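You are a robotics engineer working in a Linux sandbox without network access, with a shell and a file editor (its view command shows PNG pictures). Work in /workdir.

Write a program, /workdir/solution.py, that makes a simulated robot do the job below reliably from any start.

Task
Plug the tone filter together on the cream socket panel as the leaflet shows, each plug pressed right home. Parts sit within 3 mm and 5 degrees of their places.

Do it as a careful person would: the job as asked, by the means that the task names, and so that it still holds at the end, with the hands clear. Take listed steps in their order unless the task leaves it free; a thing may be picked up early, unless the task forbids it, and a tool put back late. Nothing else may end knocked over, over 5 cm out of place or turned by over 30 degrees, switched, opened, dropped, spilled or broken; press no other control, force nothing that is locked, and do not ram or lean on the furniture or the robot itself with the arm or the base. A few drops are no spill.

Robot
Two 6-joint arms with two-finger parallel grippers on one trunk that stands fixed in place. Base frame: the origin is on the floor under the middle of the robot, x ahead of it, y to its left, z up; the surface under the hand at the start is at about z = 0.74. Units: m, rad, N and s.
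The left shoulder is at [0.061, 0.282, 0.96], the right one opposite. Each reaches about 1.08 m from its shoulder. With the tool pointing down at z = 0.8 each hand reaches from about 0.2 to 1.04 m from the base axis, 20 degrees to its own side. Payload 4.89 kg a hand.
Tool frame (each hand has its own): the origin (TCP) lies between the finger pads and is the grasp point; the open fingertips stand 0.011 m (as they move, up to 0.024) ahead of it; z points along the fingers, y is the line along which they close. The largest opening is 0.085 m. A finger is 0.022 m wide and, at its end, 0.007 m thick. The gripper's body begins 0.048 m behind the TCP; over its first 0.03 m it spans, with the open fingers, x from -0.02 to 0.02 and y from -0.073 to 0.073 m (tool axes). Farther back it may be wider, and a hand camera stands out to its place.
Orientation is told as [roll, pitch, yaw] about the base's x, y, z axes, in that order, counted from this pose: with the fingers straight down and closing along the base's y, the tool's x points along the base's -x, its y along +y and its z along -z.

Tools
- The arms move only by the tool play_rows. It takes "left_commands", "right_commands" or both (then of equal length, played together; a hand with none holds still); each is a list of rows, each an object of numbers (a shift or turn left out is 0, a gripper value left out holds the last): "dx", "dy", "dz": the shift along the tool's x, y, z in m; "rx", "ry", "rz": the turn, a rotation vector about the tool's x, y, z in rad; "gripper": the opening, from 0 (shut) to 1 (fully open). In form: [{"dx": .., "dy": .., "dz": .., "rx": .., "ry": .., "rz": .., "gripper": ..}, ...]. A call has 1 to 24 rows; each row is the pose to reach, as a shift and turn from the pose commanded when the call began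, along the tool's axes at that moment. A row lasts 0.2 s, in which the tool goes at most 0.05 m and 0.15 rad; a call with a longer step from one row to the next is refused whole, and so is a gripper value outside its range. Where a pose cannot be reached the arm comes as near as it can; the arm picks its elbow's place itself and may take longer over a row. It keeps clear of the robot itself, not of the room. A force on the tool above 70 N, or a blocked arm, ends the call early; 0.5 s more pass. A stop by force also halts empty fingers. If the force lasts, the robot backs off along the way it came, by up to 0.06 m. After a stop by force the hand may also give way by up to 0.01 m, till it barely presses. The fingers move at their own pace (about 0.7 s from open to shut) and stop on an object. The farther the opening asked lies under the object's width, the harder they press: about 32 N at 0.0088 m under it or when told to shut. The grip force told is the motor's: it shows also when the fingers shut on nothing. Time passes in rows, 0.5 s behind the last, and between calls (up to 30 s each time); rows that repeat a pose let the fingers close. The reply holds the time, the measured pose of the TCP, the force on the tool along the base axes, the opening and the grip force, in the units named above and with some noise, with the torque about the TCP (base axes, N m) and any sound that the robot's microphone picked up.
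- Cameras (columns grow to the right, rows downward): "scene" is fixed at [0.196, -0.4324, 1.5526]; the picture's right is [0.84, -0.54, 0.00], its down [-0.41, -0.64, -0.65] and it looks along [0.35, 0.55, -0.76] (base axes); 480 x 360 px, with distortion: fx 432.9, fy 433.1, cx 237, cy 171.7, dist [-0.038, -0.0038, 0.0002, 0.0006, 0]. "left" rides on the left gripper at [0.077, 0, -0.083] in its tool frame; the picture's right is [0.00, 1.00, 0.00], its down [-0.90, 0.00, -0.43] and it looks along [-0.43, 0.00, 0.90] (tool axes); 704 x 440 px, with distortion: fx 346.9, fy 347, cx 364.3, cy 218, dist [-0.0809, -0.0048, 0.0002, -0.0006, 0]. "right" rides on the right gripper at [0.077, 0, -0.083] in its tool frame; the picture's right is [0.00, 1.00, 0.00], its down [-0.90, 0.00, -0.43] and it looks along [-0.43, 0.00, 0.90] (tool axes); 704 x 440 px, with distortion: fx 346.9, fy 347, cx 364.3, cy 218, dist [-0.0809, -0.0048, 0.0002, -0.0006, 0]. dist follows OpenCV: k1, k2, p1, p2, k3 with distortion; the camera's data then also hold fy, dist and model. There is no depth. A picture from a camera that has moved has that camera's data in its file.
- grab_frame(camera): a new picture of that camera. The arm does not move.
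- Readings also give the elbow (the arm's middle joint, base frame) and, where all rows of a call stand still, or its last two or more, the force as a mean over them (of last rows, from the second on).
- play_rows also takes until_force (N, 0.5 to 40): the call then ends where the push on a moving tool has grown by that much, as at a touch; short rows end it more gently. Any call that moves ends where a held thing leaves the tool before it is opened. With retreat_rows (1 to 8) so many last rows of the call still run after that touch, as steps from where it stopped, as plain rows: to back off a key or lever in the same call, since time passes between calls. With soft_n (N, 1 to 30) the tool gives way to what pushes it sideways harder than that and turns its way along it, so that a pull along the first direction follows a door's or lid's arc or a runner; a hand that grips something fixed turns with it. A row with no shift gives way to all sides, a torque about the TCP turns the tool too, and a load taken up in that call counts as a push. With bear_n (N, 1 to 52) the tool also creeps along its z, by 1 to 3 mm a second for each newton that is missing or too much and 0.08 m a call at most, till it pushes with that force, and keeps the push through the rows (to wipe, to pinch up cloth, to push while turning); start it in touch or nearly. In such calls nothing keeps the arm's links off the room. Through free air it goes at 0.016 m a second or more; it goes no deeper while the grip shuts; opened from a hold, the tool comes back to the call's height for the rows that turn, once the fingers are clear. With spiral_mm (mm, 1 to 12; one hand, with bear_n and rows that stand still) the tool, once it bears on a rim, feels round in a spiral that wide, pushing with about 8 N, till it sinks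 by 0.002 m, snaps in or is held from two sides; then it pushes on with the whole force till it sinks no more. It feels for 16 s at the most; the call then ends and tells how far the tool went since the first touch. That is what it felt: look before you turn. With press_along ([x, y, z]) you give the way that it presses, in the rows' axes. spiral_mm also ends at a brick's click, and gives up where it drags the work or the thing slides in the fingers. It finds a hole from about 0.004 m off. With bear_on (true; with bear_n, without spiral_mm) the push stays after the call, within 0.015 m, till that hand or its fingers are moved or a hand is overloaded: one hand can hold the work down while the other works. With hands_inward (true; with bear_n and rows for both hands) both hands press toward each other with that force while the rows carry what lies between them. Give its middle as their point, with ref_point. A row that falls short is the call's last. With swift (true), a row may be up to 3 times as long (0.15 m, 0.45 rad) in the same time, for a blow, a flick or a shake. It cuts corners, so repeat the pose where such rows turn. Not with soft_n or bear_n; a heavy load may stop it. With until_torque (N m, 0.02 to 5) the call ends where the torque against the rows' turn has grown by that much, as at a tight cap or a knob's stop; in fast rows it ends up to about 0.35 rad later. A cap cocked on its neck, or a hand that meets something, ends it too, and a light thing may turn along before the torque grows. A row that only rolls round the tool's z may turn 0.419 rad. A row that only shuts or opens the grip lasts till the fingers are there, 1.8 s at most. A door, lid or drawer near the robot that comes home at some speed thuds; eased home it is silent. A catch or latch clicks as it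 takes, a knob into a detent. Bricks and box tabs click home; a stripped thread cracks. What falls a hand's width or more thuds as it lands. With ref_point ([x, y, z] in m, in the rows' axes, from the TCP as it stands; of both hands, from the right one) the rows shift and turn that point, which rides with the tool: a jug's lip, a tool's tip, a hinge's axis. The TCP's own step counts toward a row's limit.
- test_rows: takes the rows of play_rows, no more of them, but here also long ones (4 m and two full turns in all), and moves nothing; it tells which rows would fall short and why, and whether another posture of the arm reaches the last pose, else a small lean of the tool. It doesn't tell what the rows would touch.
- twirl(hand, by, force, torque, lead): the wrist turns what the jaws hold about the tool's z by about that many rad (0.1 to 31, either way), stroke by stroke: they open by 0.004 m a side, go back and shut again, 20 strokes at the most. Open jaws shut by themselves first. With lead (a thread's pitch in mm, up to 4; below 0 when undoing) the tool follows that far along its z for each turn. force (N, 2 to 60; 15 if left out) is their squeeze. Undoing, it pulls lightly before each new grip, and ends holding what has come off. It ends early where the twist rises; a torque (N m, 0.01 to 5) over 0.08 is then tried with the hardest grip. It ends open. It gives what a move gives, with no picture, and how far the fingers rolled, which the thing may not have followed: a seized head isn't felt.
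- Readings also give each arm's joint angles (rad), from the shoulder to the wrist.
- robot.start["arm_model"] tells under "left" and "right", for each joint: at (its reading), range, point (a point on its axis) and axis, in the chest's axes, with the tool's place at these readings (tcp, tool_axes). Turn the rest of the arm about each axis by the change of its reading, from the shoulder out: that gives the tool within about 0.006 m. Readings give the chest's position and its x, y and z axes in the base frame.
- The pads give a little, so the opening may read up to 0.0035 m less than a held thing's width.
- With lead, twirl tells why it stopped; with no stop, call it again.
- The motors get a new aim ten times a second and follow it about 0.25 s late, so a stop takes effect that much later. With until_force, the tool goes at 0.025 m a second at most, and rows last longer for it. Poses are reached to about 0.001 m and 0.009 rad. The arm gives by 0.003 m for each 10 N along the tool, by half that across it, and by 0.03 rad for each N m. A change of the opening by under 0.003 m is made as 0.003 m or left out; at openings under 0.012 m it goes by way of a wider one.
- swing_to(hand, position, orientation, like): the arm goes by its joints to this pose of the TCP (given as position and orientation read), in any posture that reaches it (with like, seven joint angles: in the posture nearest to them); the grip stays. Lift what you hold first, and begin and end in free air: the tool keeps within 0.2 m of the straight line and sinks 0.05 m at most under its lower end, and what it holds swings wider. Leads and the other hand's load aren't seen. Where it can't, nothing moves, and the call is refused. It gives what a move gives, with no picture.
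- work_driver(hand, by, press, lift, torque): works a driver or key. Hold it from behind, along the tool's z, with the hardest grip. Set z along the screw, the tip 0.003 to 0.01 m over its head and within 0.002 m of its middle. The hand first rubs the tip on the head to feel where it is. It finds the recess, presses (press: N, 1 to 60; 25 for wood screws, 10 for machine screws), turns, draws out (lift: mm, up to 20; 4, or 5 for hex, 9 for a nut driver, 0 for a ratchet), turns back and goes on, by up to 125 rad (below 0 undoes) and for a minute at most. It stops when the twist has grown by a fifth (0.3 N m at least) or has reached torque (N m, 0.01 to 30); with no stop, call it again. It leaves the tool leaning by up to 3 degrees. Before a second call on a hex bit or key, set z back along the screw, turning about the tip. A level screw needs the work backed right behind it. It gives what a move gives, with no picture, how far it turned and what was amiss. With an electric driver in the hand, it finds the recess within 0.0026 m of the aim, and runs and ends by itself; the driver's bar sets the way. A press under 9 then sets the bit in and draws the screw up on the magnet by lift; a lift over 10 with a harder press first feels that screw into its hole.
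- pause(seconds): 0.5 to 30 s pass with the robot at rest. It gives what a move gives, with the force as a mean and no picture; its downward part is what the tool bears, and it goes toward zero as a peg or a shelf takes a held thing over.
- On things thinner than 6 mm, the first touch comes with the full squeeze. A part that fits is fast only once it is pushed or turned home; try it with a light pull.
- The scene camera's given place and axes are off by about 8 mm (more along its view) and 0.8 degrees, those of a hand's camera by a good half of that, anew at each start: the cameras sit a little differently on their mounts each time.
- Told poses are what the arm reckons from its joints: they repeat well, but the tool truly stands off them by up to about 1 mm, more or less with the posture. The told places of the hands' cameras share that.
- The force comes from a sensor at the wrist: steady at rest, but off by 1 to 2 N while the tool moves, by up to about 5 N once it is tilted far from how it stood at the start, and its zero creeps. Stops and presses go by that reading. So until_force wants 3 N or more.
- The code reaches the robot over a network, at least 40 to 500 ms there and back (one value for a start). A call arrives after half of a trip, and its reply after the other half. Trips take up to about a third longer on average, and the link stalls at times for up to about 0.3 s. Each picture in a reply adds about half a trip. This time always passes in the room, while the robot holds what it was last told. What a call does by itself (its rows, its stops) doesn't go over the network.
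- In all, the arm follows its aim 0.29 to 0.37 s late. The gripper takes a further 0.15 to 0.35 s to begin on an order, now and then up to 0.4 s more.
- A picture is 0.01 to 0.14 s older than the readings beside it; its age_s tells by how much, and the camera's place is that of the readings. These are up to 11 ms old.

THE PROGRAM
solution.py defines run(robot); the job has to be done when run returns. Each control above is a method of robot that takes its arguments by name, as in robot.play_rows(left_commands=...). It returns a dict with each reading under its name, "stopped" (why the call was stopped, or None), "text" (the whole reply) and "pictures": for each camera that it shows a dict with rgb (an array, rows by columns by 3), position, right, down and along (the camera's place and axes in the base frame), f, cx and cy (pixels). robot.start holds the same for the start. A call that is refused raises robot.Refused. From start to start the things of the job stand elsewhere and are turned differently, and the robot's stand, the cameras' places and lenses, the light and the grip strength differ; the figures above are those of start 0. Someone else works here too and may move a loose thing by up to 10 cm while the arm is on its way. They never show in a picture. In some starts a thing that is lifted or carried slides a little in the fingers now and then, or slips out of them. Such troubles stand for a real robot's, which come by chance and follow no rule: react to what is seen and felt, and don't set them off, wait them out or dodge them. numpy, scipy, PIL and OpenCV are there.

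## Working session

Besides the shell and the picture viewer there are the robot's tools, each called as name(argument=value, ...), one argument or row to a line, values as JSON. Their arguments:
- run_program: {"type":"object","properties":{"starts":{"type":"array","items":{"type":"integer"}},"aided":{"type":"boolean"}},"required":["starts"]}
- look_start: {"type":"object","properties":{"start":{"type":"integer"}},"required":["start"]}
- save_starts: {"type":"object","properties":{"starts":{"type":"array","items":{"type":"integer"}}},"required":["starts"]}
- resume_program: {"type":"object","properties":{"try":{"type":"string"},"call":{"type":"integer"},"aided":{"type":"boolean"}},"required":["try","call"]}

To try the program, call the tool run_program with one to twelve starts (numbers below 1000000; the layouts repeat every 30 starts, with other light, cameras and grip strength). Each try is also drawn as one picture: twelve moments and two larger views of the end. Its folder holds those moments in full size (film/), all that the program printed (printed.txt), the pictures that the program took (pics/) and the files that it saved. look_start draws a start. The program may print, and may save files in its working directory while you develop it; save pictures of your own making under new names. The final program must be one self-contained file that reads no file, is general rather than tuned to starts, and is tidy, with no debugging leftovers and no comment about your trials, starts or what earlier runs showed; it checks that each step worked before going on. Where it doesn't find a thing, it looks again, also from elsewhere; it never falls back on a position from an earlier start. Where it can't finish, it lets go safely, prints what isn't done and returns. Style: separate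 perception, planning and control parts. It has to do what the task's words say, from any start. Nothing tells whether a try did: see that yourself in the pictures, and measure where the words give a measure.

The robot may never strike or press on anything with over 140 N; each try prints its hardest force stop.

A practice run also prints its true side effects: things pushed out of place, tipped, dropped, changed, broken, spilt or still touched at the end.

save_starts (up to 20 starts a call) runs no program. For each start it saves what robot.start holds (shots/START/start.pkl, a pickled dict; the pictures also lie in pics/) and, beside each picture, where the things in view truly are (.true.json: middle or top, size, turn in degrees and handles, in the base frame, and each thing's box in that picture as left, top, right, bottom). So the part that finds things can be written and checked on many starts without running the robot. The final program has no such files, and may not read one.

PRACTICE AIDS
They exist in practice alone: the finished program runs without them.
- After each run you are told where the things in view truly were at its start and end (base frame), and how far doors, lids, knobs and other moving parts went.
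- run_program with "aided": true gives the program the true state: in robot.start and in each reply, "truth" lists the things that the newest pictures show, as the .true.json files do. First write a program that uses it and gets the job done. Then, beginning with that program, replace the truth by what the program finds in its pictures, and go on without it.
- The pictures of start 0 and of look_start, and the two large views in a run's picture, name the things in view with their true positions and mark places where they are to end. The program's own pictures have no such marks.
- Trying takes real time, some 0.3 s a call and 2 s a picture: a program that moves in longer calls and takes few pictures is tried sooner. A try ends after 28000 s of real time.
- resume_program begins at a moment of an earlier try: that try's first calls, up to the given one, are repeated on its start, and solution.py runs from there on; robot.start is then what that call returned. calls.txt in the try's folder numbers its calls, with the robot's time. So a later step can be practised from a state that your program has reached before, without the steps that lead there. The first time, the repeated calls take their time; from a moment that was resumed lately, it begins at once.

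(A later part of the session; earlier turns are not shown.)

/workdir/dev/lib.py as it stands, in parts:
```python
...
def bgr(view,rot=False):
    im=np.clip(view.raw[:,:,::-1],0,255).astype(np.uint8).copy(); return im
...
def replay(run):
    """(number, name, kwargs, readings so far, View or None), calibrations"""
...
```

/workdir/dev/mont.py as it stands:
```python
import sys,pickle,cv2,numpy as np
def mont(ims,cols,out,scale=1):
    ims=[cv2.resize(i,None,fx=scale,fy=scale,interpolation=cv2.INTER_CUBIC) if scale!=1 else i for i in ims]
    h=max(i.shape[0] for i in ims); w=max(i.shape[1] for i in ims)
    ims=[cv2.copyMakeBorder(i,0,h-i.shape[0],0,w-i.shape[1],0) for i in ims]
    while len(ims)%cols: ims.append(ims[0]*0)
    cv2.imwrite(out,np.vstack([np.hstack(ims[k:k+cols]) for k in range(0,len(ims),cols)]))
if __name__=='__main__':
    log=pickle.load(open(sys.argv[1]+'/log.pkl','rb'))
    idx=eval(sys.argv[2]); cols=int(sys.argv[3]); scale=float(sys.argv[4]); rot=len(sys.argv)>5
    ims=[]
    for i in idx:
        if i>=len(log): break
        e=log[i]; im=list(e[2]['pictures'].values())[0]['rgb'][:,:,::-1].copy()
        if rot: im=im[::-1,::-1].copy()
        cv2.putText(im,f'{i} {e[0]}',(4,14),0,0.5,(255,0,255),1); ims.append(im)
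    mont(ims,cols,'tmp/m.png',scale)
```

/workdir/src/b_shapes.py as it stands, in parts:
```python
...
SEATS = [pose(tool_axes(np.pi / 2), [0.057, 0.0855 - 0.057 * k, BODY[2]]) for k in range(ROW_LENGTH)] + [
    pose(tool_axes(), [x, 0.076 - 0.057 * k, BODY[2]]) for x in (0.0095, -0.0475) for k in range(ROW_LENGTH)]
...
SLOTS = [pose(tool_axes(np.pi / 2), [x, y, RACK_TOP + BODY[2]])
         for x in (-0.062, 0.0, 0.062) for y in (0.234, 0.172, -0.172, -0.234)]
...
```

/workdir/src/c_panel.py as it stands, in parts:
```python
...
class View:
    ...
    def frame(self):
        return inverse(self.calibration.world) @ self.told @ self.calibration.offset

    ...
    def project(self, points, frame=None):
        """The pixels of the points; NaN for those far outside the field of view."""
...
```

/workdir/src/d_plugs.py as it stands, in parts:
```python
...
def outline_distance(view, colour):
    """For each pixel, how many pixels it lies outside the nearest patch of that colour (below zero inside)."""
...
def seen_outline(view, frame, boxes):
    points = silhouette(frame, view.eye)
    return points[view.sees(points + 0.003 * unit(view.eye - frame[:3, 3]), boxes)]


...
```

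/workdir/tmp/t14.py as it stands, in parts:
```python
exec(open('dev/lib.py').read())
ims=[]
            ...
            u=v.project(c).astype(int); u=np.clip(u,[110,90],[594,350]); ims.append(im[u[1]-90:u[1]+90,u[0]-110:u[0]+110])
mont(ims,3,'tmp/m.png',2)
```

```bash
cd /workdir; cut -c1-260 runs/010_start15/trace.txt
```

```text
cal left 5 [584.4, 45.5, 783.1] [-2.0, -1.1, 4.5]
  #21 found red [-62.0, 234.0, 0.0] z[0.0, 0.0, -1.0] f0.89; yellow [62.0, 234.0, 0.0] z[0.0, 0.0, -1.0] f0.87; yellow [-62.0, 172.0, 0.0] z[0.0, 0.0, -1.0] f0.84; green [142.7, 169.9, -33.4] z[0.95, 0.3, -0.02] f0.81; blue [-5.3, 299.6, -32.6] z[-0.94, -0.17,
cal right 5 [585.7, 44.3, 782.1] [-0.4, -0.7, 5.4]
plan ['red', 'blue', 'black', 'yellow', 'green', 'yellow', 'blue', 'yellow', 'yellow', 'black', 'red', 'green'] [[209.6, -244.1, -43.0], [194.0, 203.8, -43.0]]
  #42 found red [-140.2, -136.8, -31.3] z[0.72, 0.69, 0.05] f0.86; yellow [62.0, -234.0, 0.0] z[0.0, 0.0, -1.0] f0.87; yellow [62.0, -172.0, 0.0] z[0.0, 0.0, -1.0] f0.75; green [-94.3, -297.9, -30.0] z[0.04, -0.09, 0.99] f0.80; blue [-28.3, -293.1, -32.6] z[0.
== seat 0 red #42
  #42 pick left red [-62.0, 234.0, 0.0] z[0.0, 0.0, -1.0] f0.89 hold [0.0, 0.0, 15.5] pins [0.0, 0.0, 1.0] w [16.0, 31.0] m0.00 sl [-1.57, 0.0, -0.0]
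   #46 t92 left {'until_force': 7.0} F [-0.1, -0.2, 0.0] w 0.0307 
  #50 hold left [-0.2, 0.2, 15.3] [0.0, 0.0, 1.0]
  seat off [-0.2, 0.2, -0.0]
   #52 t102 left {'until_force': 7.0} F [1.9, -0.2, -3.5] w 0.0161 stopped in row 11 (left hand): touch
     at [0.1, 0.3, -8.9]
   #53 t106 left {'until_force': 26.0} F [1.0, 0.5, 0.3] w 0.0161 heard: snap | stopped in row 14 (left hand): touch
     at [0.0, 0.6, -0.3]
== seat 1 blue #55
  #62 found blue [-27.9, -293.5, -33.5] z[0.64, -0.77, 0.03] f0.78
  #62 pick right blue [-27.9, -293.5, -33.5] z[0.64, -0.77, 0.03] f0.78 hold [4.0, 0.0, 20.5] pins [-1.0, -0.0, -0.03] w [34.0, 50.0] m0.85 sl [-0.87, 0.04, -0.05]
   #65 t132 right {'until_force': 7.0} F [-0.7, -0.1, 0.5] w 0.0504 
  #70 hold right [3.1, 0.1, 21.9] [-1.0, -0.0, -0.03]
   #72 t147 left {'until_force': 7.0} F [-0.7, 1.1, -0.8] w 0.0307 
  #78 hold left [-1.6, -0.0, 15.9] [0.0, 0.0, 1.0]
  seat off [-0.0, 0.0, 0.0]
   #80 t167 left {'until_force': 7.0} F [1.0, -0.6, -0.5] w 0.0161 stopped in row 13 (left hand): touch
     at [-0.1, -0.1, -5.8]
   #81 t170 left {'until_force': 26.0} F [0.0, -0.4, 0.8] w 0.0161 heard: snap | stopped in row 12 (left hand): touch
     at [-0.5, 0.2, 0.3]
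== seat 2 black #83
  #83 pick right black [0.0, -172.0, 0.0] z[0.0, 0.0, -1.0] f0.62 hold [0.0, 0.0, 15.5] pins [0.0, 0.0, 1.0] w [16.0, 31.0] m0.00 sl [1.57, 0.0, -0.0]
   #87 t184 right {'until_force': 7.0} F [0.2, 0.2, 1.3] w 0.0307 
  #91 hold right [-0.4, -0.5, 15.9] [0.0, 0.0, 1.0]
  seat off [0.2, 0.2, 0.0]
   #93 t195 right {'until_force': 7.0} F [-0.5, -0.6, -0.1] w 0.0161 stopped in row 13 (right hand): touch
     at [0.1, -0.2, -5.4]
   #94 t198 right {'until_force': 26.0} F [-0.6, -0.7, 2.6] w 0.0161 heard: snap | stopped in row 12 (right hand): touch
     at [0.0, -0.0, 0.3]
== seat 3 yellow #96
  #96 pick right yellow [62.0, -234.0, 0.0] z[0.0, 0.0, -1.0] f0.87 hold [0.0, 0.0, 15.5] pins [0.0, 0.0, 1.0] w [16.0, 31.0] m0.00 sl [1.57, 0.0, -0.0]
   #99 t207 right {'until_force': 7.0} F [-0.6, 0.0, 0.7] w 0.0307 
  #103 hold right [0.1, -0.4, 15.5] [0.0, 0.0, 1.0]
  seat off [0.0, -0.1, -0.0]
   #105 t218 right {'until_force': 7.0} F [0.3, -0.5, 1.0] w 0.0161 stopped in row 13 (right hand): touch
     at [-0.3, -0.1, -5.6]
   #106 t221 right {'until_force': 26.0} F [-0.2, -0.6, 1.9] w 0.0161 heard: snap | stopped in row 12 (right hand): touch
     at [-0.2, -0.2, -0.2]
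  MOVE_PANEL [0.3, -0.6, 0.0]
  #128 found yellow [62.4, 233.3, 0.0] z[0.0, 0.0, -1.0] f0.93; yellow [-61.6, 171.4, 0.0] z[0.0, 0.0, -1.0] f0.80; green [142.9, 169.5, -33.4] z[0.96, 0.28, -0.07] f0.80; blue [-5.2, 299.3, -32.9] z[-0.94, -0.16, 0.3] f0.78; black [0.4, 171.4, 0.0] z[0.0, 0.0
  #137 found red [-139.9, -136.7, -31.6] z[0.69, 0.68, -0.25] f0.88; yellow [62.2, -172.7, 0.0] z[0.0, 0.0, -1.0] f0.77; green [-95.2, -297.6, -27.8] z[0.03, -0.0, 1.0] f0.66; black [57.3, -29.2, 13.0] z[0.0, 0.0, -1.0] f0.57
== seat 2 black #137
  #137 pick left black [57.3, -29.2, 13.0] z[0.0, 0.0, -1.0] f0.57 hold [0.0, 0.0, 15.5] pins [0.0, 0.0, 1.0] w [16.0, 31.0] m0.00 sl [-1.57, 0.0, -0.0]
   #141 t286 left {'until_force': 7.0} F [0.0, 0.0, -0.5] w 0.0307 
  #145 hold left [0.0, -0.1, 16.6] [0.0, 0.0, 1.0]
  #147 hold left [-0.1, 0.2, 16.7] [0.0, 0.0, 1.0]
  #155 hold left [-0.8, 0.1, 16.8] [0.0, 0.0, 1.0]
  #157 hold left [-0.7, -0.1, 16.9] [0.0, 0.0, 1.0]
  !! #157 sight_seat: the sockets are not to be seen
   #159 t317 left {} F [9.5, 0.3, 8.2] w 0.0161 heard: pop
  !! #165 put_down: the left arm did not get to its goal
   #168 t329 left {'until_force': 4.0} F [0.3, -0.2, 0.5] w 0.0161 stopped in row 4 (left hand): touch
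     at [-84.4, 256.7, -1.7]
  #184 found yellow [62.4, 233.3, 0.0] z[0.0, 0.0, -1.0] f0.85; yellow [-61.6, 171.4, 0.0] z[0.0, 0.0, -1.0] f0.89; green [143.3, 169.2, -33.8] z[0.98, 0.22, -0.02] f0.77; blue [-5.2, 299.0, -31.8] z[-0.99, -0.06, 0.16] f0.78; black [0.4, 171.4, 0.0] z[0.0, 0.
  #193 found yellow [62.2, -172.7, 0.0] z[0.0, 0.0, -1.0] f0.90; green [-94.7, -298.1, -27.6] z[0.0, 0.09, 1.0] f0.75
  #193 pick left black [0.4, 171.4, 0.0] z[0.0, 0.0, -1.0] f0.75 hold [0.0, 0.0, 15.5] pins [0.0, 0.0, 1.0] w [16.0, 31.0] m0.00 sl [-1.57, 0.0, -0.0]
   #197 t383 left {'until_force': 7.0} F [0.0, -0.1, -0.3] w 0.0312 
  #201 hold left [-0.5, -0.3, 15.8] [0.0, 0.0, 1.0]
  #203 hold left [-0.4, -0.2, 16.4] [0.0, 0.0, 1.0]
  #211 hold left [-0.7, -0.2, 16.4] [0.0, 0.0, 1.0]
  #213 hold left [-0.8, -0.0, 16.0] [0.0, 0.0, 1.0]
  !! #213 sight_seat: the sockets are not to be seen
   #216 t416 left {} F [0.1, -2.7, 4.0] w 0.0161 stops so far: 1, the hardest at 95 N | stopped in row 2 (left hand): the force on the tool passed its limit at 95 N (the readings are from after the stop); the commanded pose is now the measured one
  !! #216 put_down: the left arm was stopped: stopped in row 2 (left hand): the force on the tool passed its limit at 95 N (the readings are from after the stop); the commanded pose is now the measured one
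   #217 t418 left {} F [-0.2, 0.0, -1.3] w 0.0161 stops so far: 1, the hardest at 95 N
   #218 t419 left {} F [0.1, 0.2, -1.6] w 0.0161 stops so far: 1, the hardest at 95 N
   #219 t421 left {} F [10.1, 9.6, 45.6] w 0.0161 stops so far: 1, the hardest at 95 N
   #220 t422 left {} F [1.1, 1.1, 5.1] w 0.0161 stops so far: 2, the hardest at 95 N | stopped in row 2 (left hand): the force on the tool passed its limit at 92 N (the readings are from after the stop); the commanded pose is now the measured one
  !! #220 put_down: the left arm was stopped: stopped in row 2 (left hand): the force on the tool passed its limit at 92 N (the readings are from after the stop); the commanded pose is now the measured one
   #221 t423 left {} F [0.2, 0.0, -1.2] w 0.0161 stops so far: 2, the hardest at 95 N
   #222 t424 left {} F [0.4, 0.3, 1.6] w 0.0161 stops so far: 3, the hardest at 95 N | stopped in row 4 (left hand): the force on the tool passed its limit at 70 N (the readings are from after the stop); the commanded pose is now the measured one
  !! #222 put_down: the left arm was stopped: stopped in row 4 (left hand): the force on the tool passed its limit at 70 N (the readings are from after the stop); the commanded pose is now the measured one
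  !! #222 recover: the hands cannot be freed
   #223 t426 left {} F [0.6, -0.1, -1.1] w 0.0161 stops so far: 3, the hardest at 95 N
   #224 t428 left {} F [8.1, 6.6, 42.8] w 0.0161 stops so far: 3, the hardest at 95 N
   #225 t429 left {} F [0.7, -0.2, 5.6] w 0.0161 stops so far: 4, the hardest at 95 N | stopped in row 2 (left hand): the force on the tool passed its limit at 84 N (the readings are from after the stop); the commanded pose is now the measured one
  !! #225 put_down: the left arm was stopped: stopped in row 2 (left hand): the force on the tool passed its limit at 84 N (the readings are from after the stop); the commanded pose is now the measured one
calls 225 cpu 50
```

View /workdir/runs/010_start15/film.png

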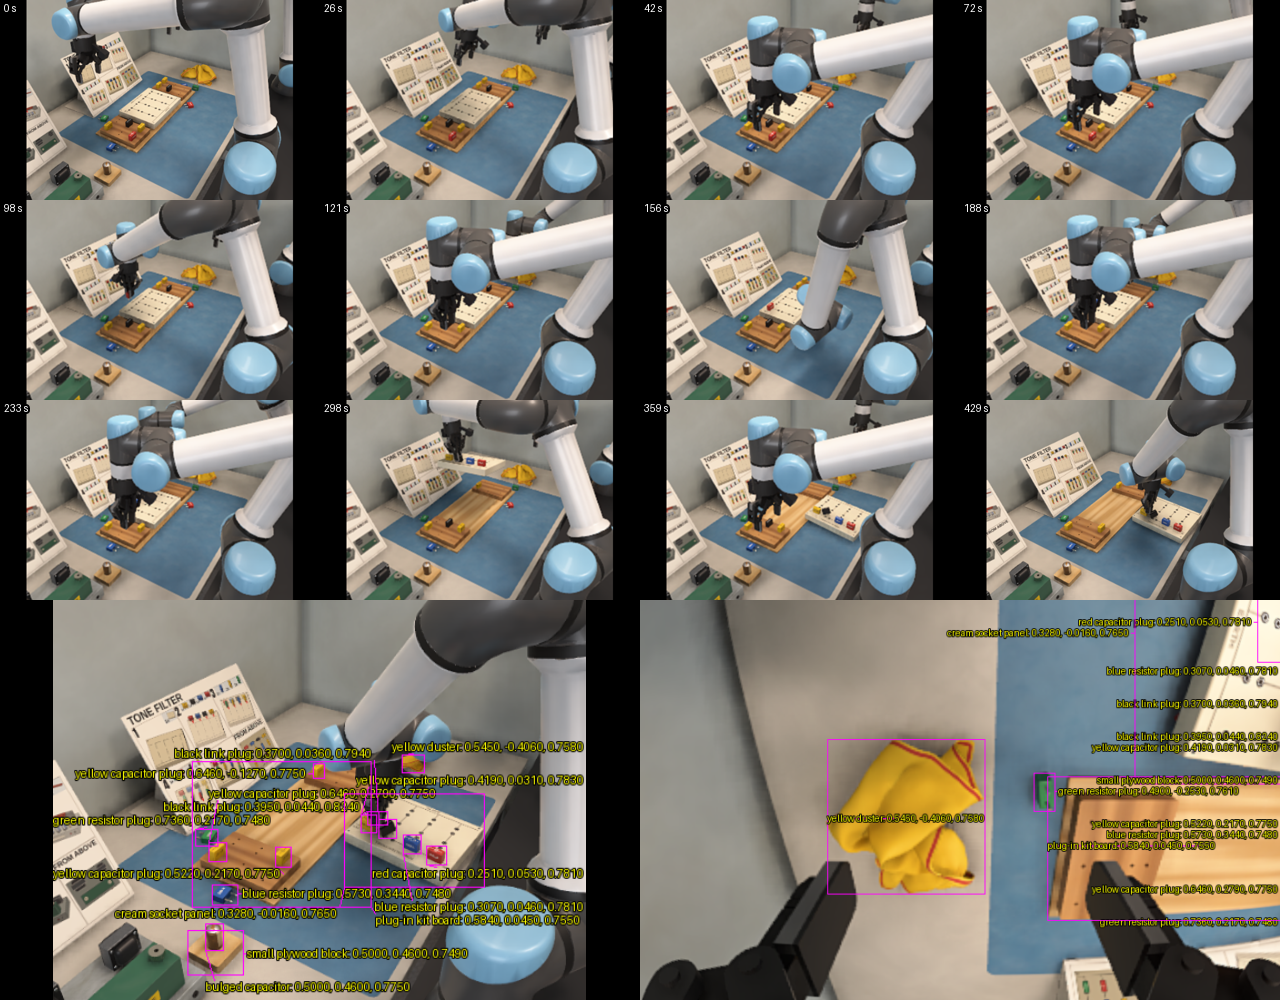

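```bash
cd /workdir; cat > dev/tr.sh <<'E'
#!/bin/bash
# short trace: drop uneventful lines
grep -v -E "until_force': 7.0\} F \[[^]]*\] w [0-9.]+ *$" runs/$1/trace.txt | sed -E "s/; the commanded pose is now the measured one//; s/\{'until_force': ([0-9]+).0\}/uf\1/; s/stopped in row ([0-9]+) \([a-z]+ hand\)/r\1/; s/ pins \[0.0, 0.0, 1.0\] w \[16.0, 31.0\] m0.00//; s/z\[-?0.0, -?0.0, -1.0\]/up/g" | cut -c1-${2:-330}
E
chmod +x dev/tr.sh; dev/tr.sh 010_start22 420
```

```text
cal left 5 [684.9, -104.6, 783.8] [3.8, 3.4, -6.7]
  #21 found red [-84.5, 292.1, -31.7] z[-0.83, -0.56, -0.04] f0.78; yellow [62.0, 234.0, 0.0] up f0.95; yellow [-62.0, 172.0, 0.0] up f0.91; green [122.8, 214.2, -28.0] z[-0.01, -1.0, -0.02] f0.88; blue [-26.2, 292.4, -31.8] z[-0.01, 0.98, 0.2] f0.84; black [0.0, 172.0, 0.0] up f0.67
cal right 5 [685.8, -104.5, 783.0] [-5.3, 0.5, 0.8]
plan ['red', 'blue', 'black', 'yellow', 'green', 'yellow', 'blue', 'yellow', 'yellow', 'black', 'red', 'green'] [[205.3, -167.9, -43.0], [221.1, 284.1, -43.0]]
  #42 found red [-126.5, -140.0, -32.1] z[-0.97, -0.21, 0.12] f0.90; yellow [47.7, -291.1, -30.9] z[-0.9, 0.43, 0.1] f0.82; yellow [62.0, -172.0, 0.0] up f0.90; green [-104.3, -286.0, -30.2] z[1.0, -0.05, -0.04] f0.87; blue [0.0, -234.0, 0.0] up f0.95; black [0.0, -172.0, 0.0] up f0.83
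== seat 0 red #42
  #48 found red [-126.4, -139.9, -34.6] z[-0.98, -0.21, -0.03] f0.83
  #48 pick right red [-126.4, -139.9, -34.6] z[-0.98, -0.21, -0.03] f0.83 hold [-2.0, 0.0, 19.0] pins [1.0, -0.0, 0.03] w [34.0, 50.0] m1.01 sl [0.22, 0.1, 0.02]
  #56 hold right [-1.5, -0.9, 18.5] [1.0, -0.0, 0.03]
  #64 hold left [-0.3, -0.1, 15.4] [0.0, 0.0, 1.0]
  #66 hold left [0.0, -0.1, 15.4] [0.0, 0.0, 1.0]
  seat off [0.1, 0.3, 0.0]
   #68 t126 left uf7 F [-0.5, 1.3, -2.9] w 0.016 r10: touch
     at [0.2, 0.1, -9.6]
   #69 t143 left {'bear_n': 26.0, 'spiral_mm': 4} F [-1.5, -7.3, 9.2] w 0.016 the left tool went since the first touch: [-0.0042, -0.0004, -0.0018]
     at [-0.2, -3.9, -4.8]
   #70 t146 left uf26 F [-4.1, -0.1, 2.2] w 0.016 heard: snap | r11: touch
     at [-0.1, -3.7, -0.2]
== seat 1 blue #72
  #72 pick right blue [0.0, -234.0, 0.0] up f0.95 hold [0.0, 0.0, 15.5] sl [1.57, 0.0, -0.0]
  !! #75 pick: the blue plug is not where it was
  MOVE_PANEL [-4.0, -0.5, 0.0]
  #87 found red [-82.7, 297.5, -32.0] z[-0.92, -0.39, -0.04] f0.89; yellow [59.5, 233.1, 0.0] up f0.98; yellow [-64.9, 171.9, 0.0] up f0.92; green [133.3, 211.2, -33.6] z[-0.01, -1.0, -0.06] f0.88; green [182.7, 447.1, -15.2] z[0.22, -0.86, -0.46] f0.45; blue [-26.3, 292.3, -32.3] z[-0.01, 0.99, 0.13] f0.79; black [-2.9, 171.5, 0.0] up f0.81
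  #96 found yellow [46.8, -294.6, -34.0] z[-0.94, 0.33, -0.04] f0.86; yellow [56.9, -172.9, 0.0] up f0.89; green [-106.0, -292.3, -32.4] z[1.0, -0.0, -0.07] f0.84; blue [-5.4, -234.5, 0.0] up f1.03; black [-5.1, -172.5, 0.0] up f0.76
  #96 pick right blue [-5.4, -234.5, 0.0] up f1.03 hold [0.0, 0.0, 15.5] sl [1.56, 0.0, -0.0]
  #103 hold right [0.1, -0.5, 16.4] [0.0, 0.0, 1.0]
  seat off [-0.3, 0.4, -0.0]
   #105 t212 right uf7 F [0.5, 0.8, -2.4] w 0.016 r11: touch
     at [-0.5, -0.3, -8.2]
   #106 t216 right uf26 F [-1.2, 0.7, 3.6] w 0.016 heard: snap | r14: touch
     at [-0.4, -0.1, 0.4]
== seat 2 black #108
  #108 pick right black [-5.1, -172.5, 0.0] up f0.76 hold [0.0, 0.0, 15.5] sl [1.56, 0.0, -0.0]
  #115 hold right [-0.1, -0.7, 15.1] [0.0, 0.0, 1.0]
  seat off [-0.0, 0.4, -0.0]
   #117 t233 right uf7 F [0.7, 0.4, 0.4] w 0.016 r13: touch
     at [-0.5, 0.2, -5.7]
   #118 t236 right uf26 F [-0.1, 0.6, 2.9] w 0.016 heard: snap | r12: touch
     at [-0.9, 0.1, 0.1]
== seat 3 yellow #120
  #120 pick right yellow [56.9, -172.9, 0.0] up f0.89 hold [0.0, 0.0, 15.5] sl [1.56, 0.0, -0.0]
  #127 hold right [0.0, 0.0, 15.5] [0.0, 0.0, 1.0]
  seat off [-0.3, 0.2, -0.0]
   #129 t253 right uf7 F [0.2, 0.9, -2.2] w 0.016 r10: touch
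     at [-1.0, 0.3, -8.9]
   #130 t256 right uf26 F [-1.7, 3.2, 2.5] w 0.016 heard: snap | r14: touch
     at [-0.9, 0.3, 0.2]
== seat 4 green #134
  #140 found green [-106.0, -292.9, -34.1] z[1.0, 0.01, 0.03] f0.82
  #140 pick right green [-106.0, -292.9, -34.1] z[1.0, 0.01, 0.03] f0.82 hold [-6.0, -0.0, 23.5] pins [-1.0, 0.0, -0.03] w [34.0, 50.0] m0.60 sl [0.01, 0.04, 0.0]
  #148 hold right [-5.8, 0.2, 24.2] [-1.0, 0.0, -0.03]
  #156 hold left [0.0, -0.5, 16.5] [0.0, 0.0, 1.0]
  #158 hold left [-0.0, -0.3, 16.4] [0.0, 0.0, 1.0]
  seat off [-0.4, -0.1, -0.0]
   #160 t312 left uf7 F [1.1, 0.5, 0.5] w 0.016 r13: touch
     at [-0.6, -0.0, -5.3]
   #161 t315 left uf26 F [1.4, 0.7, 1.2] w 0.016 heard: snap | r12: touch
     at [-1.0, 0.1, 0.4]
== seat 5 yellow #163
  #163 pick left yellow [59.5, 233.1, 0.0] up f0.98 hold [0.0, 0.0, 15.5] sl [-1.58, 0.0, -0.0]
  !! #165 pick: the yellow plug is not where it was
  MOVE_PANEL [-3.9, -0.5, 0.0]
  #177 found red [-82.8, 297.3, -32.1] z[-0.89, -0.45, 0.07] f0.83; yellow [59.4, 233.1, 0.0] up f0.98; yellow [-65.0, 171.8, 0.0] up f0.96; green [132.5, 211.1, -31.8] z[-0.0, -1.0, -0.04] f0.89; blue [-26.1, 291.9, -31.8] z[0.09, 0.96, -0.27] f0.83; black [-3.0, 171.5, 0.0] up f0.76
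  #186 found yellow [46.2, -294.6, -32.7] z[-0.94, 0.34, 0.05] f0.88
  #186 pick left yellow [59.4, 233.1, 0.0] up f0.98 hold [0.0, 0.0, 15.5] sl [-1.58, 0.0, -0.0]
  #193 hold left [-1.3, 0.2, 16.5] [0.0, 0.0, 1.0]
  seat off [-2.4, -0.1, -0.0]
   #195 t380 left uf7 F [0.6, 1.2, 1.4] w 0.016 r12: touch
     at [0.2, -0.0, -6.1]
   #196 t383 left uf26 F [0.7, 0.9, 0.7] w 0.016 heard: snap | r13: touch
     at [0.1, 0.3, 0.1]
== seat 6 blue #198
  #204 found red [-83.3, 297.6, -32.1] z[-0.9, -0.43, -0.05] f0.96; blue [-26.6, 292.7, -33.2] z[0.01, 1.0, -0.04] f0.79
  #204 pick left blue [-26.6, 292.7, -33.2] z[0.01, 1.0, -0.04] f0.79 hold [2.0, -0.0, 20.5] pins [-1.0, -0.0, 0.04] w [34.0, 50.0] m0.97 sl [1.56, 0.0, 0.13]
  !! #210 pick: the left hand did not close on the plug
  MOVE_PANEL [-5.9, -0.7, 0.0]
  #222 found red [-82.9, 297.4, -31.9] z[-0.88, -0.45, 0.13] f0.91; yellow [-67.9, 171.3, 0.0] up f0.90; green [132.8, 211.3, -33.3] z[-0.02, -1.0, -0.01] f0.89; green [182.9, 470.8, -21.1] z[0.01, 0.99, -0.1] f0.63; blue [37.8, 333.6, -32.1] z[-0.02, 0.99, -0.13] f0.79; black [-5.9, 171.3, 0.0] up f0.70
  #231 found yellow [46.4, -295.0, -34.0] z[-0.95, 0.32, 0.0] f0.82
  #238 found blue [38.1, 333.7, -34.2] z[0.02, 1.0, -0.05] f0.81
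  #238 pick left blue [38.1, 333.7, -34.2] z[0.02, 1.0, -0.05] f0.81 hold [2.0, -0.0, 19.0] pins [-1.0, -0.0, 0.05] w [34.0, 50.0] m1.11 sl [1.55, -0.0, -0.0]
  #246 hold left [2.4, 0.4, 19.9] [-1.0, -0.0, 0.05]
  #254 hold right [-0.1, -0.1, 18.8] [0.0, 0.0, 1.0]
  #256 hold right [-0.3, 0.1, 19.4] [0.0, 0.0, 1.0]
  seat off [-0.2, 0.1, -0.0]
   #258 t507 right uf7 F [0.7, -0.2, -3.2] w 0.016 r11: touch
     at [-0.8, -0.6, -7.5]
   #259 t511 right uf26 F [2.1, -2.4, 0.7] w 0.016 heard: snap | r14: touch
     at [-0.9, 0.1, 0.9]
== seat 7 yellow #261
  #261 pick right yellow [-67.9, 171.3, 0.0] up f0.90 hold [0.0, 0.0, 15.5] sl [1.57, 0.0, -0.0]
  !! #263 pick: the yellow plug is not where it was
  MOVE_PANEL [-5.7, -0.3, 0.0]
  #275 found red [-82.9, 297.6, -32.9] z[-0.92, -0.38, -0.04] f0.88; yellow [-67.8, 171.6, 0.0] up f0.91; green [133.4, 211.1, -33.8] z[-0.03, -1.0, -0.02] f0.89; black [-5.8, 171.7, 0.0] up f0.85
  #284 found yellow [46.5, -294.9, -33.6] z[-0.94, 0.34, -0.08] f0.86; yellow [-136.3, -402.3, -27.9] z[-0.16, 0.09, 0.98] f0.53
  #284 pick right yellow [-67.8, 171.6, 0.0] up f0.91 hold [0.0, 0.0, 15.5] sl [1.57, 0.0, -0.0]
  #290 hold right [-0.1, 0.2, 16.6] [0.0, 0.0, 1.0]
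  seat off [-1.8, -0.3, -0.0]
   #292 t569 right uf7 F [0.8, 0.0, -2.3] w 0.016 r10: touch
     at [-0.6, 0.2, -8.9]
   #293 t572 right uf26 F [1.0, -0.5, 1.0] w 0.016 heard: snap | r11: touch
     at [-0.8, 0.3, 0.3]
== seat 8 yellow #297
  #303 found yellow [46.9, -294.9, -34.4] z[-0.95, 0.32, -0.03] f0.78
  #303 pick right yellow [46.9, -294.9, -34.4] z[-0.95, 0.32, -0.03] f0.78 hold [-6.0, -8.0, 18.1] pins [-0.0, 1.0, -0.0] w [42.0, 58.0] m0.78 sl [1.24, -0.01, -0.03]
   #310 t606 right uf4 F [0.4, 0.1, 1.1] w 0.0425 r12: touch
  #318 found yellow [-205.0, -0.8, -35.6] z[-0.01, 1.0, -0.01] f0.77
  #318 pick right yellow [-205.0, -0.8, -35.6] z[-0.01, 1.0, -0.01] f0.77 hold [2.0, 0.0, 20.5] pins [1.0, 0.0, 0.01] w [34.0, 50.0] m1.06 sl [-1.56, 0.0, -0.01]
  #327 hold right [2.0, 0.0, 20.5] [1.0, 0.0, 0.01]
  #335 hold left [-0.9, -0.3, 13.9] [0.0, 0.0, 1.0]
  seat off [-2.3, -0.5, -0.0]
   #337 t658 left uf7 F [0.1, 1.4, -0.5] w 0.016 r13: touch
     at [-0.3, -0.7, -5.8]
   #338 t661 left uf26 F [0.5, 2.0, 0.7] w 0.016 heard: snap | r12: touch
     at [-0.5, -0.4, 0.1]
== seat 9 black #340
  #340 pick left black [-5.8, 171.7, 0.0] up f0.85 hold [0.0, 0.0, 15.5] sl [-1.57, 0.0, -0.0]
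  !! #342 pick: the black plug is not where it was
  MOVE_PANEL [-7.2, -0.8, 0.0]
  #354 found red [-82.9, 297.2, -31.7] z[-0.9, -0.42, 0.04] f0.78; green [132.3, 211.2, -31.8] z[-0.0, -1.0, -0.05] f0.87; black [-2.5, 170.1, -3.4] z[-0.04, -0.02, 1.0] f0.52
  #363 found 
  #370 found black [-7.7, 171.2, 0.0] up f0.61
  #370 pick left black [-7.7, 171.2, 0.0] up f0.61 hold [0.0, 0.0, 15.5] sl [-1.57, 0.0, -0.0]
  #376 hold left [-1.3, -0.1, 17.1] [0.0, 0.0, 1.0]
  seat off [-1.6, -0.1, 0.0]
   #378 t730 left uf7 F [0.5, 0.8, 0.6] w 0.016 r13: touch
     at [-0.2, -0.3, -4.8]
   #379 t733 left uf26 F [0.1, 1.1, 0.7] w 0.016 heard: snap | r12: touch
     at [-0.6, -0.2, 0.5]
== seat 10 red #381
  #387 found red [-83.0, 297.6, -34.0] z[-0.91, -0.42, -0.02] f0.88
  #387 pick left red [-83.0, 297.6, -34.0] z[-0.91, -0.42, -0.02] f0.88 hold [8.0, 0.0, 20.5] pins [1.0, 0.0, 0.02] w [34.0, 40.0] m0.63 sl [0.44, 0.03, 0.01]
   #393 t758 left {} F [0.7, 0.1, -1.5] w 0.0 r24: the held thing left the tool
  !! #393 hand_over: the plug slipped out of the left hand
  MOVE_PANEL [-7.4, -0.9, 0.0]
  #405 found red [-208.9, 22.3, -34.9] z[0.05, 0.99, 0.09] f0.88; green [133.2, 211.4, -32.8] z[-0.01, -1.0, -0.06] f0.90; green [180.8, 465.9, -15.0] z[-0.06, 0.99, 0.1] f0.50
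  #414 found 
  #420 found red [-209.3, 22.4, -34.3] z[0.05, 1.0, 0.03] f0.83
  #420 pick right red [-209.3, 22.4, -34.3] z[0.05, 1.0, 0.03] f0.83 hold [2.0, 0.0, 19.0] pins [-1.0, -0.0, -0.03] w [34.0, 50.0] m1.11 sl [1.52, 0.0, 0.0]
   #427 t821 right {} F [0.0, 2.4, 0.1] w 0.0 r5: the held thing left the tool
  !! #427 hand_over: the plug slipped out of the right hand
  MOVE_PANEL [-7.6, -1.0, 0.0]
  #439 found red [-213.3, 5.9, -36.1] z[0.76, -0.64, -0.11] f0.87; green [133.2, 211.1, -33.5] z[-0.03, -1.0, -0.03] f0.87
  #448 found red [-214.3, 7.1, -33.3] z[0.8, -0.6, -0.01] f0.84
  #454 found red [-213.9, 6.4, -34.1] z[0.79, -0.6, -0.08] f0.84
  #454 pick right red [-213.9, 6.4, -34.1] z[0.79, -0.6, -0.08] f0.84 hold [2.0, 0.0, 20.5] pins [-1.0, -0.0, 0.08] w [34.0, 50.0] m1.06 sl [-0.66, 0.07, -0.05]
  #462 hold right [4.3, -0.5, 20.3] [-1.0, -0.0, 0.08]
  #470 hold left [-0.4, -0.2, 16.6] [0.0, 0.0, 1.0]
  #472 hold left [-0.5, -0.5, 16.7] [0.0, 0.0, 1.0]
  seat off [-0.6, -0.1, 0.0]
   #474 t901 left uf7 F [0.4, 0.3, -3.1] w 0.016 r10: touch
     at [-0.1, -0.2, -9.2]
   #475 t904 left uf26 F [-0.3, -1.5, 1.5] w 0.016 heard: snap | r14: touch
     at [0.1, -0.3, -0.4]
== seat 11 green #477
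  #483 found green [133.2, 211.4, -34.2] z[-0.01, -0.99, -0.12] f0.87
  #483 pick left green [133.2, 211.4, -34.2] z[-0.01, -0.99, -0.12] f0.87 hold [2.0, 0.0, 19.0] pins [0.99, 0.0, 0.12] w [34.0, 44.0] m0.92 sl [1.56, 0.0, 0.02]
  #492 hold left [1.6, -0.1, 21.0] [0.99, 0.0, 0.12]
  #500 hold right [0.5, 0.1, 15.5] [0.0, 0.0, 1.0]
  seat off [-0.3, -0.3, 0.0]
   #502 t961 right uf7 F [1.2, 0.2, -0.1] w 0.016 r12: touch
     at [-0.5, -0.1, -6.0]
   #503 t964 right uf26 F [1.6, -0.1, 2.2] w 0.016 heard: snap | r12: touch
     at [-0.5, 0.3, 0.3]
calls 510 cpu 116
```

```bash
cd /workdir; for k in 0 2 12 14; do echo "#### $k"; dev/tr.sh 010_start$k | grep -B4 -A5 -E '!!|leant|heard: [^s]|spiral|PRESS' ; done | cut -c1-250
```

```text
#### 0
== seat 0 red #42
  #48 found red [-132.7, -144.9, -33.7] z[-1.0, -0.09, -0.03] f0.81
  #48 pick right red [-132.7, -144.9, -33.7] z[-1.0, -0.09, -0.03] f0.81 hold [2.0, 0.0, 19.0] pins [1.0, 0.0, 0.03] w [34.0, 50.0] m1.16 sl [0.09, -0.0, -0.0]
   #53 t96 right {} F [0.4, 0.2, -0.6] w 0.0 r2: the held thing left the tool
  !! #53 pick: the plug slipped out of the right hand
  MOVE_PANEL [0.2, 0.0, 0.0]
  #65 found red [-116.8, 300.1, -32.2] z[0.54, 0.81, 0.23] f0.89; yellow [44.3, 297.1, -33.7] z[0.38, 0.92, 0.03] f0.85; yellow [-61.6, 172.1, 0.0] up f0.90; green [119.9, 191.4, -27.1] z[0.03, 1.0, 0.04] f0.85; blue [0.4, 234.0, 0.0] up f0.98; black
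  #74 found red [-123.1, -145.5, -32.5] z[-0.99, -0.13, 0.04] f0.94; yellow [62.1, -234.0, 0.0] up f1.00; yellow [62.1, -172.0, 0.0] up f0.93; green [-103.1, -252.7, -25.3] z[-1.0, 0.01, 0.03] f0.84; blue [0.1, -234.0, 0.0] up f0.96; black [0.1, -172
  #80 found red [-122.9, -145.1, -34.4] z[-0.99, -0.15, -0.08] f0.83
  #80 pick right red [-122.9, -145.1, -34.4] z[-0.99, -0.15, -0.08] f0.83 hold [-4.0, 0.0, 19.0] pins [1.0, -0.0, 0.08] w [34.0, 50.0] m0.95 sl [0.16, 0.09, 0.01]
--
     at [-0.3, 0.2, -8.8]
   #171 t322 left uf26 F [-3.1, 2.8, 24.2] w 0.016 heard: snap
     at [-0.4, -0.1, 4.3]
   #176 t332 left uf26 F [-0.2, 0.9, 1.6] w 0.0 r21: touch
  PRESS_HOME True
== seat 5 yellow #177
  #183 found yellow [44.3, 297.3, -35.0] z[0.38, 0.93, 0.01] f0.80
  #183 pick left yellow [44.3, 297.3, -35.0] z[0.38, 0.93, 0.01] f0.80 hold [2.0, 0.0, 19.0] pins [-1.0, -0.0, -0.01] w [34.0, 50.0] m1.08 sl [1.18, -0.01, -0.02]
  #191 hold left [2.2, 0.2, 19.4] [-1.0, -0.0, -0.01]
  #199 hold right [-1.5, 0.8, 15.8] [0.0, 0.0, 1.0]
--
  #227 hold right [-1.0, 0.8, 16.2] [0.0, 0.0, 1.0]
  seat off [0.1, 0.3, 0.0]
   #229 t438 right uf7 F [1.3, -1.0, -0.6] w 0.016 r9: touch
     at [-0.4, 0.2, -13.6]
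   #230 t442 right {'bear_n': 26.0, 'spiral_mm': 4} F [-0.1, -0.4, 1.8] w 0.016 the right tool went since the first touch: [0.0005, 0.0003, -0.0113] | heard: snap | r2: it sank and bears again, or is held from two sides
     at [-1.1, 0.2, 1.0]
   #232 t446 right uf26 F [-0.6, -0.1, 0.8] w 0.016 r8: touch
     at [-1.2, 0.2, 1.0]
== seat 8 yellow #236
  #236 pick left yellow [-61.6, 172.1, 0.0] up f0.90 hold [0.0, 0.0, 15.5] sl [-1.57, 0.0, -0.0]
#### 2
     at [-0.6, -0.2, 0.1]
== seat 4 green #92
  #98 found green [-159.7, -240.1, -34.0] z[0.91, -0.41, 0.01] f0.81
  #98 pick right green [-159.7, -240.1, -34.0] z[0.91, -0.41, 0.01] f0.81 hold [2.0, 0.0, 20.5] pins [-1.0, -0.0, -0.01] w [34.0, 50.0] m1.09 sl [-0.42, 0.09, -0.04]
  !! #104 pick: the right hand did not close on the plug
  MOVE_PANEL [0.6, 0.0, 0.0]
  #118 found red [-112.0, 310.8, -32.6] z[-0.31, -0.94, 0.14] f0.88; yellow [67.8, 293.8, -33.7] z[-0.23, -0.97, -0.02] f0.89; yellow [-61.3, 172.0, 0.0] up f0.90; green [126.0, 226.0, -28.9] z[-0.05, -1.0, 0.0] f0.89; blue [16.1, 287.6, -31.3] z[-0.
  #127 found yellow [18.9, -294.4, -32.8] z[0.66, -0.75, -0.01] f0.74; green [-177.4, -303.2, -35.3] z[0.88, -0.43, -0.19] f0.81
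  #133 found green [-177.8, -302.7, -34.3] z[0.91, -0.41, 0.01] f0.80
  #133 pick right green [-177.8, -302.7, -34.3] z[0.91, -0.41, 0.01] f0.80 hold [2.0, 0.0, 20.5] pins [-1.0, -0.0, -0.01] w [34.0, 50.0] m1.06 sl [-0.43, 0.1, -0.05]
--
  #261 hold left [-0.7, 0.6, 14.8] [0.0, 0.0, 1.0]
  seat off [-0.2, -0.1, 0.0]
   #263 t504 left uf7 F [-1.5, 1.4, 1.5] w 0.016 r8: touch
     at [0.6, 0.1, -14.1]
   #264 t507 left {'bear_n': 26.0, 'spiral_mm': 4} F [-1.3, 1.3, 3.2] w 0.016 the left tool went since the first touch: [-0.0001, 0.0004, -0.0106] | heard: snap | r2: it sank and bears again, or is held from two sides
     at [0.5, 0.1, -2.7]
   #266 t511 left uf26 F [-0.9, 0.6, 2.5] w 0.016 r8: touch
     at [0.5, 0.1, -2.7]
   #270 t520 left uf26 F [-0.5, 0.0, 1.0] w 0.0 r21: touch
  PRESS_HOME True
== seat 9 black #271
  #271 pick left black [0.7, 172.0, 0.0] up f0.96 hold [0.0, 0.0, 15.5] sl [-1.57, 0.0, -0.0]
  #278 hold left [-1.4, 0.3, 15.9] [0.0, 0.0, 1.0]
  seat off [0.1, -0.2, 0.0]
   #280 t538 left uf7 F [-0.2, -0.2, -2.5] w 0.016 r11: touch
--
== seat 11 green #311
  #318 found green [126.9, 226.1, -30.2] z[-0.02, -0.99, -0.13] f0.83
  #318 pick left green [126.9, 226.1, -30.2] z[-0.02, -0.99, -0.13] f0.83 hold [0.0, 0.0, 25.0] pins [-0.99, 0.0, 0.14] w [34.0, 40.0] m0.44 sl [-1.57, -0.0, 0.2]
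   #325 t632 left {} F [-1.5, 0.9, 0.3] w 0.0 r6: the held thing left the tool
  !! #325 hand_over: the plug slipped out of the left hand
  MOVE_PANEL [0.9, 0.1, 0.0]
  #337 found 
  #346 found green [-128.7, -56.6, -31.3] z[0.96, 0.29, 0.01] f0.90
  #352 found green [-128.4, -56.8, -33.1] z[0.95, 0.3, 0.05] f0.78
  #352 pick right green [-128.4, -56.8, -33.1] z[0.95, 0.3, 0.05] f0.78 hold [-2.0, 0.0, 20.5] pins [-1.0, 0.0, -0.05] w [34.0, 50.0] m0.96 sl [0.31, 0.09, 0.03]
#### 12
  #259 hold left [-0.7, -0.1, 16.7] [0.0, 0.0, 1.0]
  seat off [0.2, -0.2, -0.0]
   #261 t579 left uf7 F [-1.3, -0.3, -0.3] w 0.016 r9: touch
     at [0.0, 0.5, -11.6]
   #262 t583 left {'bear_n': 26.0, 'spiral_mm': 4} F [-1.6, 0.0, 2.2] w 0.016 the left tool went since the first touch: [0.0003, -0.0007, -0.0106] | heard: snap | r2: it sank and bears again, or is held from two sides
     at [-0.2, -0.4, -1.0]
   #264 t587 left uf26 F [-0.5, 0.2, 0.0] w 0.016 r8: touch
     at [-0.2, -0.5, -1.0]
== seat 9 black #266
  #266 pick left black [0.0, 172.0, 0.0] up f0.70 hold [0.0, 0.0, 15.5] sl [-1.57, 0.0, -0.0]
  !! #268 pick: the black plug is not where it was
  MOVE_PANEL [0.5, -0.1, 0.0]
  #280 found red [-124.1, 234.0, -29.9] z[0.01, 1.0, 0.09] f0.86; green [62.4, 171.9, 0.0] up f0.95; black [0.4, 171.9, 0.0] up f0.78
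  #289 found 
  #289 pick left black [0.4, 171.9, 0.0] up f0.78 hold [0.0, 0.0, 15.5] sl [-1.57, 0.0, -0.0]
  #296 hold left [-0.6, 0.6, 16.0] [0.0, 0.0, 1.0]
--
  #325 hold right [1.0, -0.4, 13.4] [0.0, 0.0, 1.0]
  seat off [-0.0, -0.0, 0.0]
   #327 t712 right uf7 F [0.0, 0.2, 0.4] w 0.016 r6: touch
     at [-0.5, 0.2, -18.1]
   #328 t716 right {'bear_n': 26.0, 'spiral_mm': 4} F [-0.4, -0.3, 2.2] w 0.016 the right tool went since the first touch: [-0.0011, -0.0002, -0.0153] | heard: snap | r2: it sank and bears again, or is held from two sides
     at [0.8, -0.1, -2.8]
   #330 t720 right uf26 F [-0.4, -0.3, 1.2] w 0.016 r8: touch
     at [0.7, -0.1, -2.8]
   #334 t730 right uf26 F [-1.0, 0.0, 1.6] w 0.0 r21: touch
  PRESS_HOME True
== seat 11 green #335
  #335 pick left green [62.4, 171.9, 0.0] up f0.95 hold [0.0, 0.0, 15.5] sl [-1.57, 0.0, -0.0]
  #343 hold left [-0.1, -0.0, 20.8] [0.0, 0.0, 1.0]
  #345 hold left [-0.2, 0.4, 20.8] [0.0, 0.0, 1.0]
  seat off [0.1, 0.0, 0.0]
#### 14
  #148 hold left [-1.5, -0.6, 16.1] [0.0, 0.0, 1.0]
  seat off [0.6, 0.0, 0.0]
   #150 t298 left uf7 F [-0.3, 0.8, 1.4] w 0.016 r8: touch
     at [0.0, -0.5, -14.3]
   #151 t302 left {'bear_n': 26.0, 'spiral_mm': 4} F [-0.4, -0.2, 1.8] w 0.016 the left tool went since the first touch: [0.0011, 0.0009, -0.0151] | heard: snap | r2: it sank and bears again, or is held from two sides
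     at [-1.2, 0.1, 0.9]
   #153 t306 left uf26 F [-0.9, 0.1, 1.4] w 0.016 r9: touch
     at [-1.3, 0.1, 0.9]
== seat 5 yellow #155
  #155 pick left yellow [-62.0, 172.0, 0.0] up f0.87 hold [0.0, 0.0, 15.5] sl [-1.57, 0.0, -0.0]
--
  #190 hold right [2.1, 0.2, 11.5] [0.0, 0.0, 1.0]
  seat off [-0.5, -0.0, -0.0]
   #192 t385 right uf7 F [-0.4, 0.3, 0.0] w 0.016 r5: touch
     at [-0.5, 0.2, -21.0]
   #193 t392 right {'bear_n': 26.0, 'spiral_mm': 4} F [0.5, 0.4, 1.8] w 0.016 the right tool went since the first touch: [-0.002, -0.0004, -0.0163] | heard: snap | r2: it sank and bears again, or is held from two sides
     at [1.6, -0.2, -4.9]
   #195 t396 right uf26 F [-1.0, 0.4, 1.3] w 0.016 r9: touch
     at [1.6, -0.1, -4.9]
   #199 t405 right uf26 F [-1.2, 0.1, 0.8] w 0.0 r21: touch
  PRESS_HOME True
== seat 7 yellow #200
  #200 pick right yellow [62.0, -172.0, 0.0] up f0.82 hold [0.0, 0.0, 15.5] sl [1.57, 0.0, -0.0]
  #207 hold right [-0.2, -0.0, 15.7] [0.0, 0.0, 1.0]
  seat off [-0.8, -0.1, 0.0]
   #209 t424 right uf7 F [0.4, 0.1, -4.4] w 0.016 r11: touch
```

```bash
cd /workdir; cat > tmp/t15.py <<'E'
exec(open('dev/lib.py').read())
ims=[]
def show(run,ns,frame):
    L,cal=replay(run)
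    for n in ns:
        while L[n][4] is None: n+=1
        v=L[n][4]; im=bgr(v); m=outline_distance(v,'black')
        u=np.clip(v.project(frame[:3,3]).astype(int),[70,55],[634,385]); sl=np.s_[u[1]-55:u[1]+55,u[0]-70:u[0]+70]
        a=cv2.resize(im[sl],None,fx=2.5,fy=2.5,interpolation=cv2.INTER_CUBIC); b=a.copy()
        cs=cv2.findContours((cv2.resize(m[sl],None,fx=2.5,fy=2.5)<0).astype(np.uint8),cv2.RETR_LIST,cv2.CHAIN_APPROX_NONE)[0]; cv2.drawContours(b,cs,-1,(0,255,0),1)
        for q in v.project(seen_outline(v,frame,[])): cv2.circle(b,tuple(((q-u+[70,55])*2.5).astype(int)),2,(255,0,255),-1)
        ims.extend([a,b])
show('010_start15',[109,111,113],SEATS[2])
show('010_start15',[85,36],SLOTS[6]); show('010_start12',[268],SLOTS[5]); show('010_start22',[347,349],SLOTS[5])
mont(ims,4,'tmp/m.png')
E
python3 tmp/t15.py
```

```text
(no output)
```

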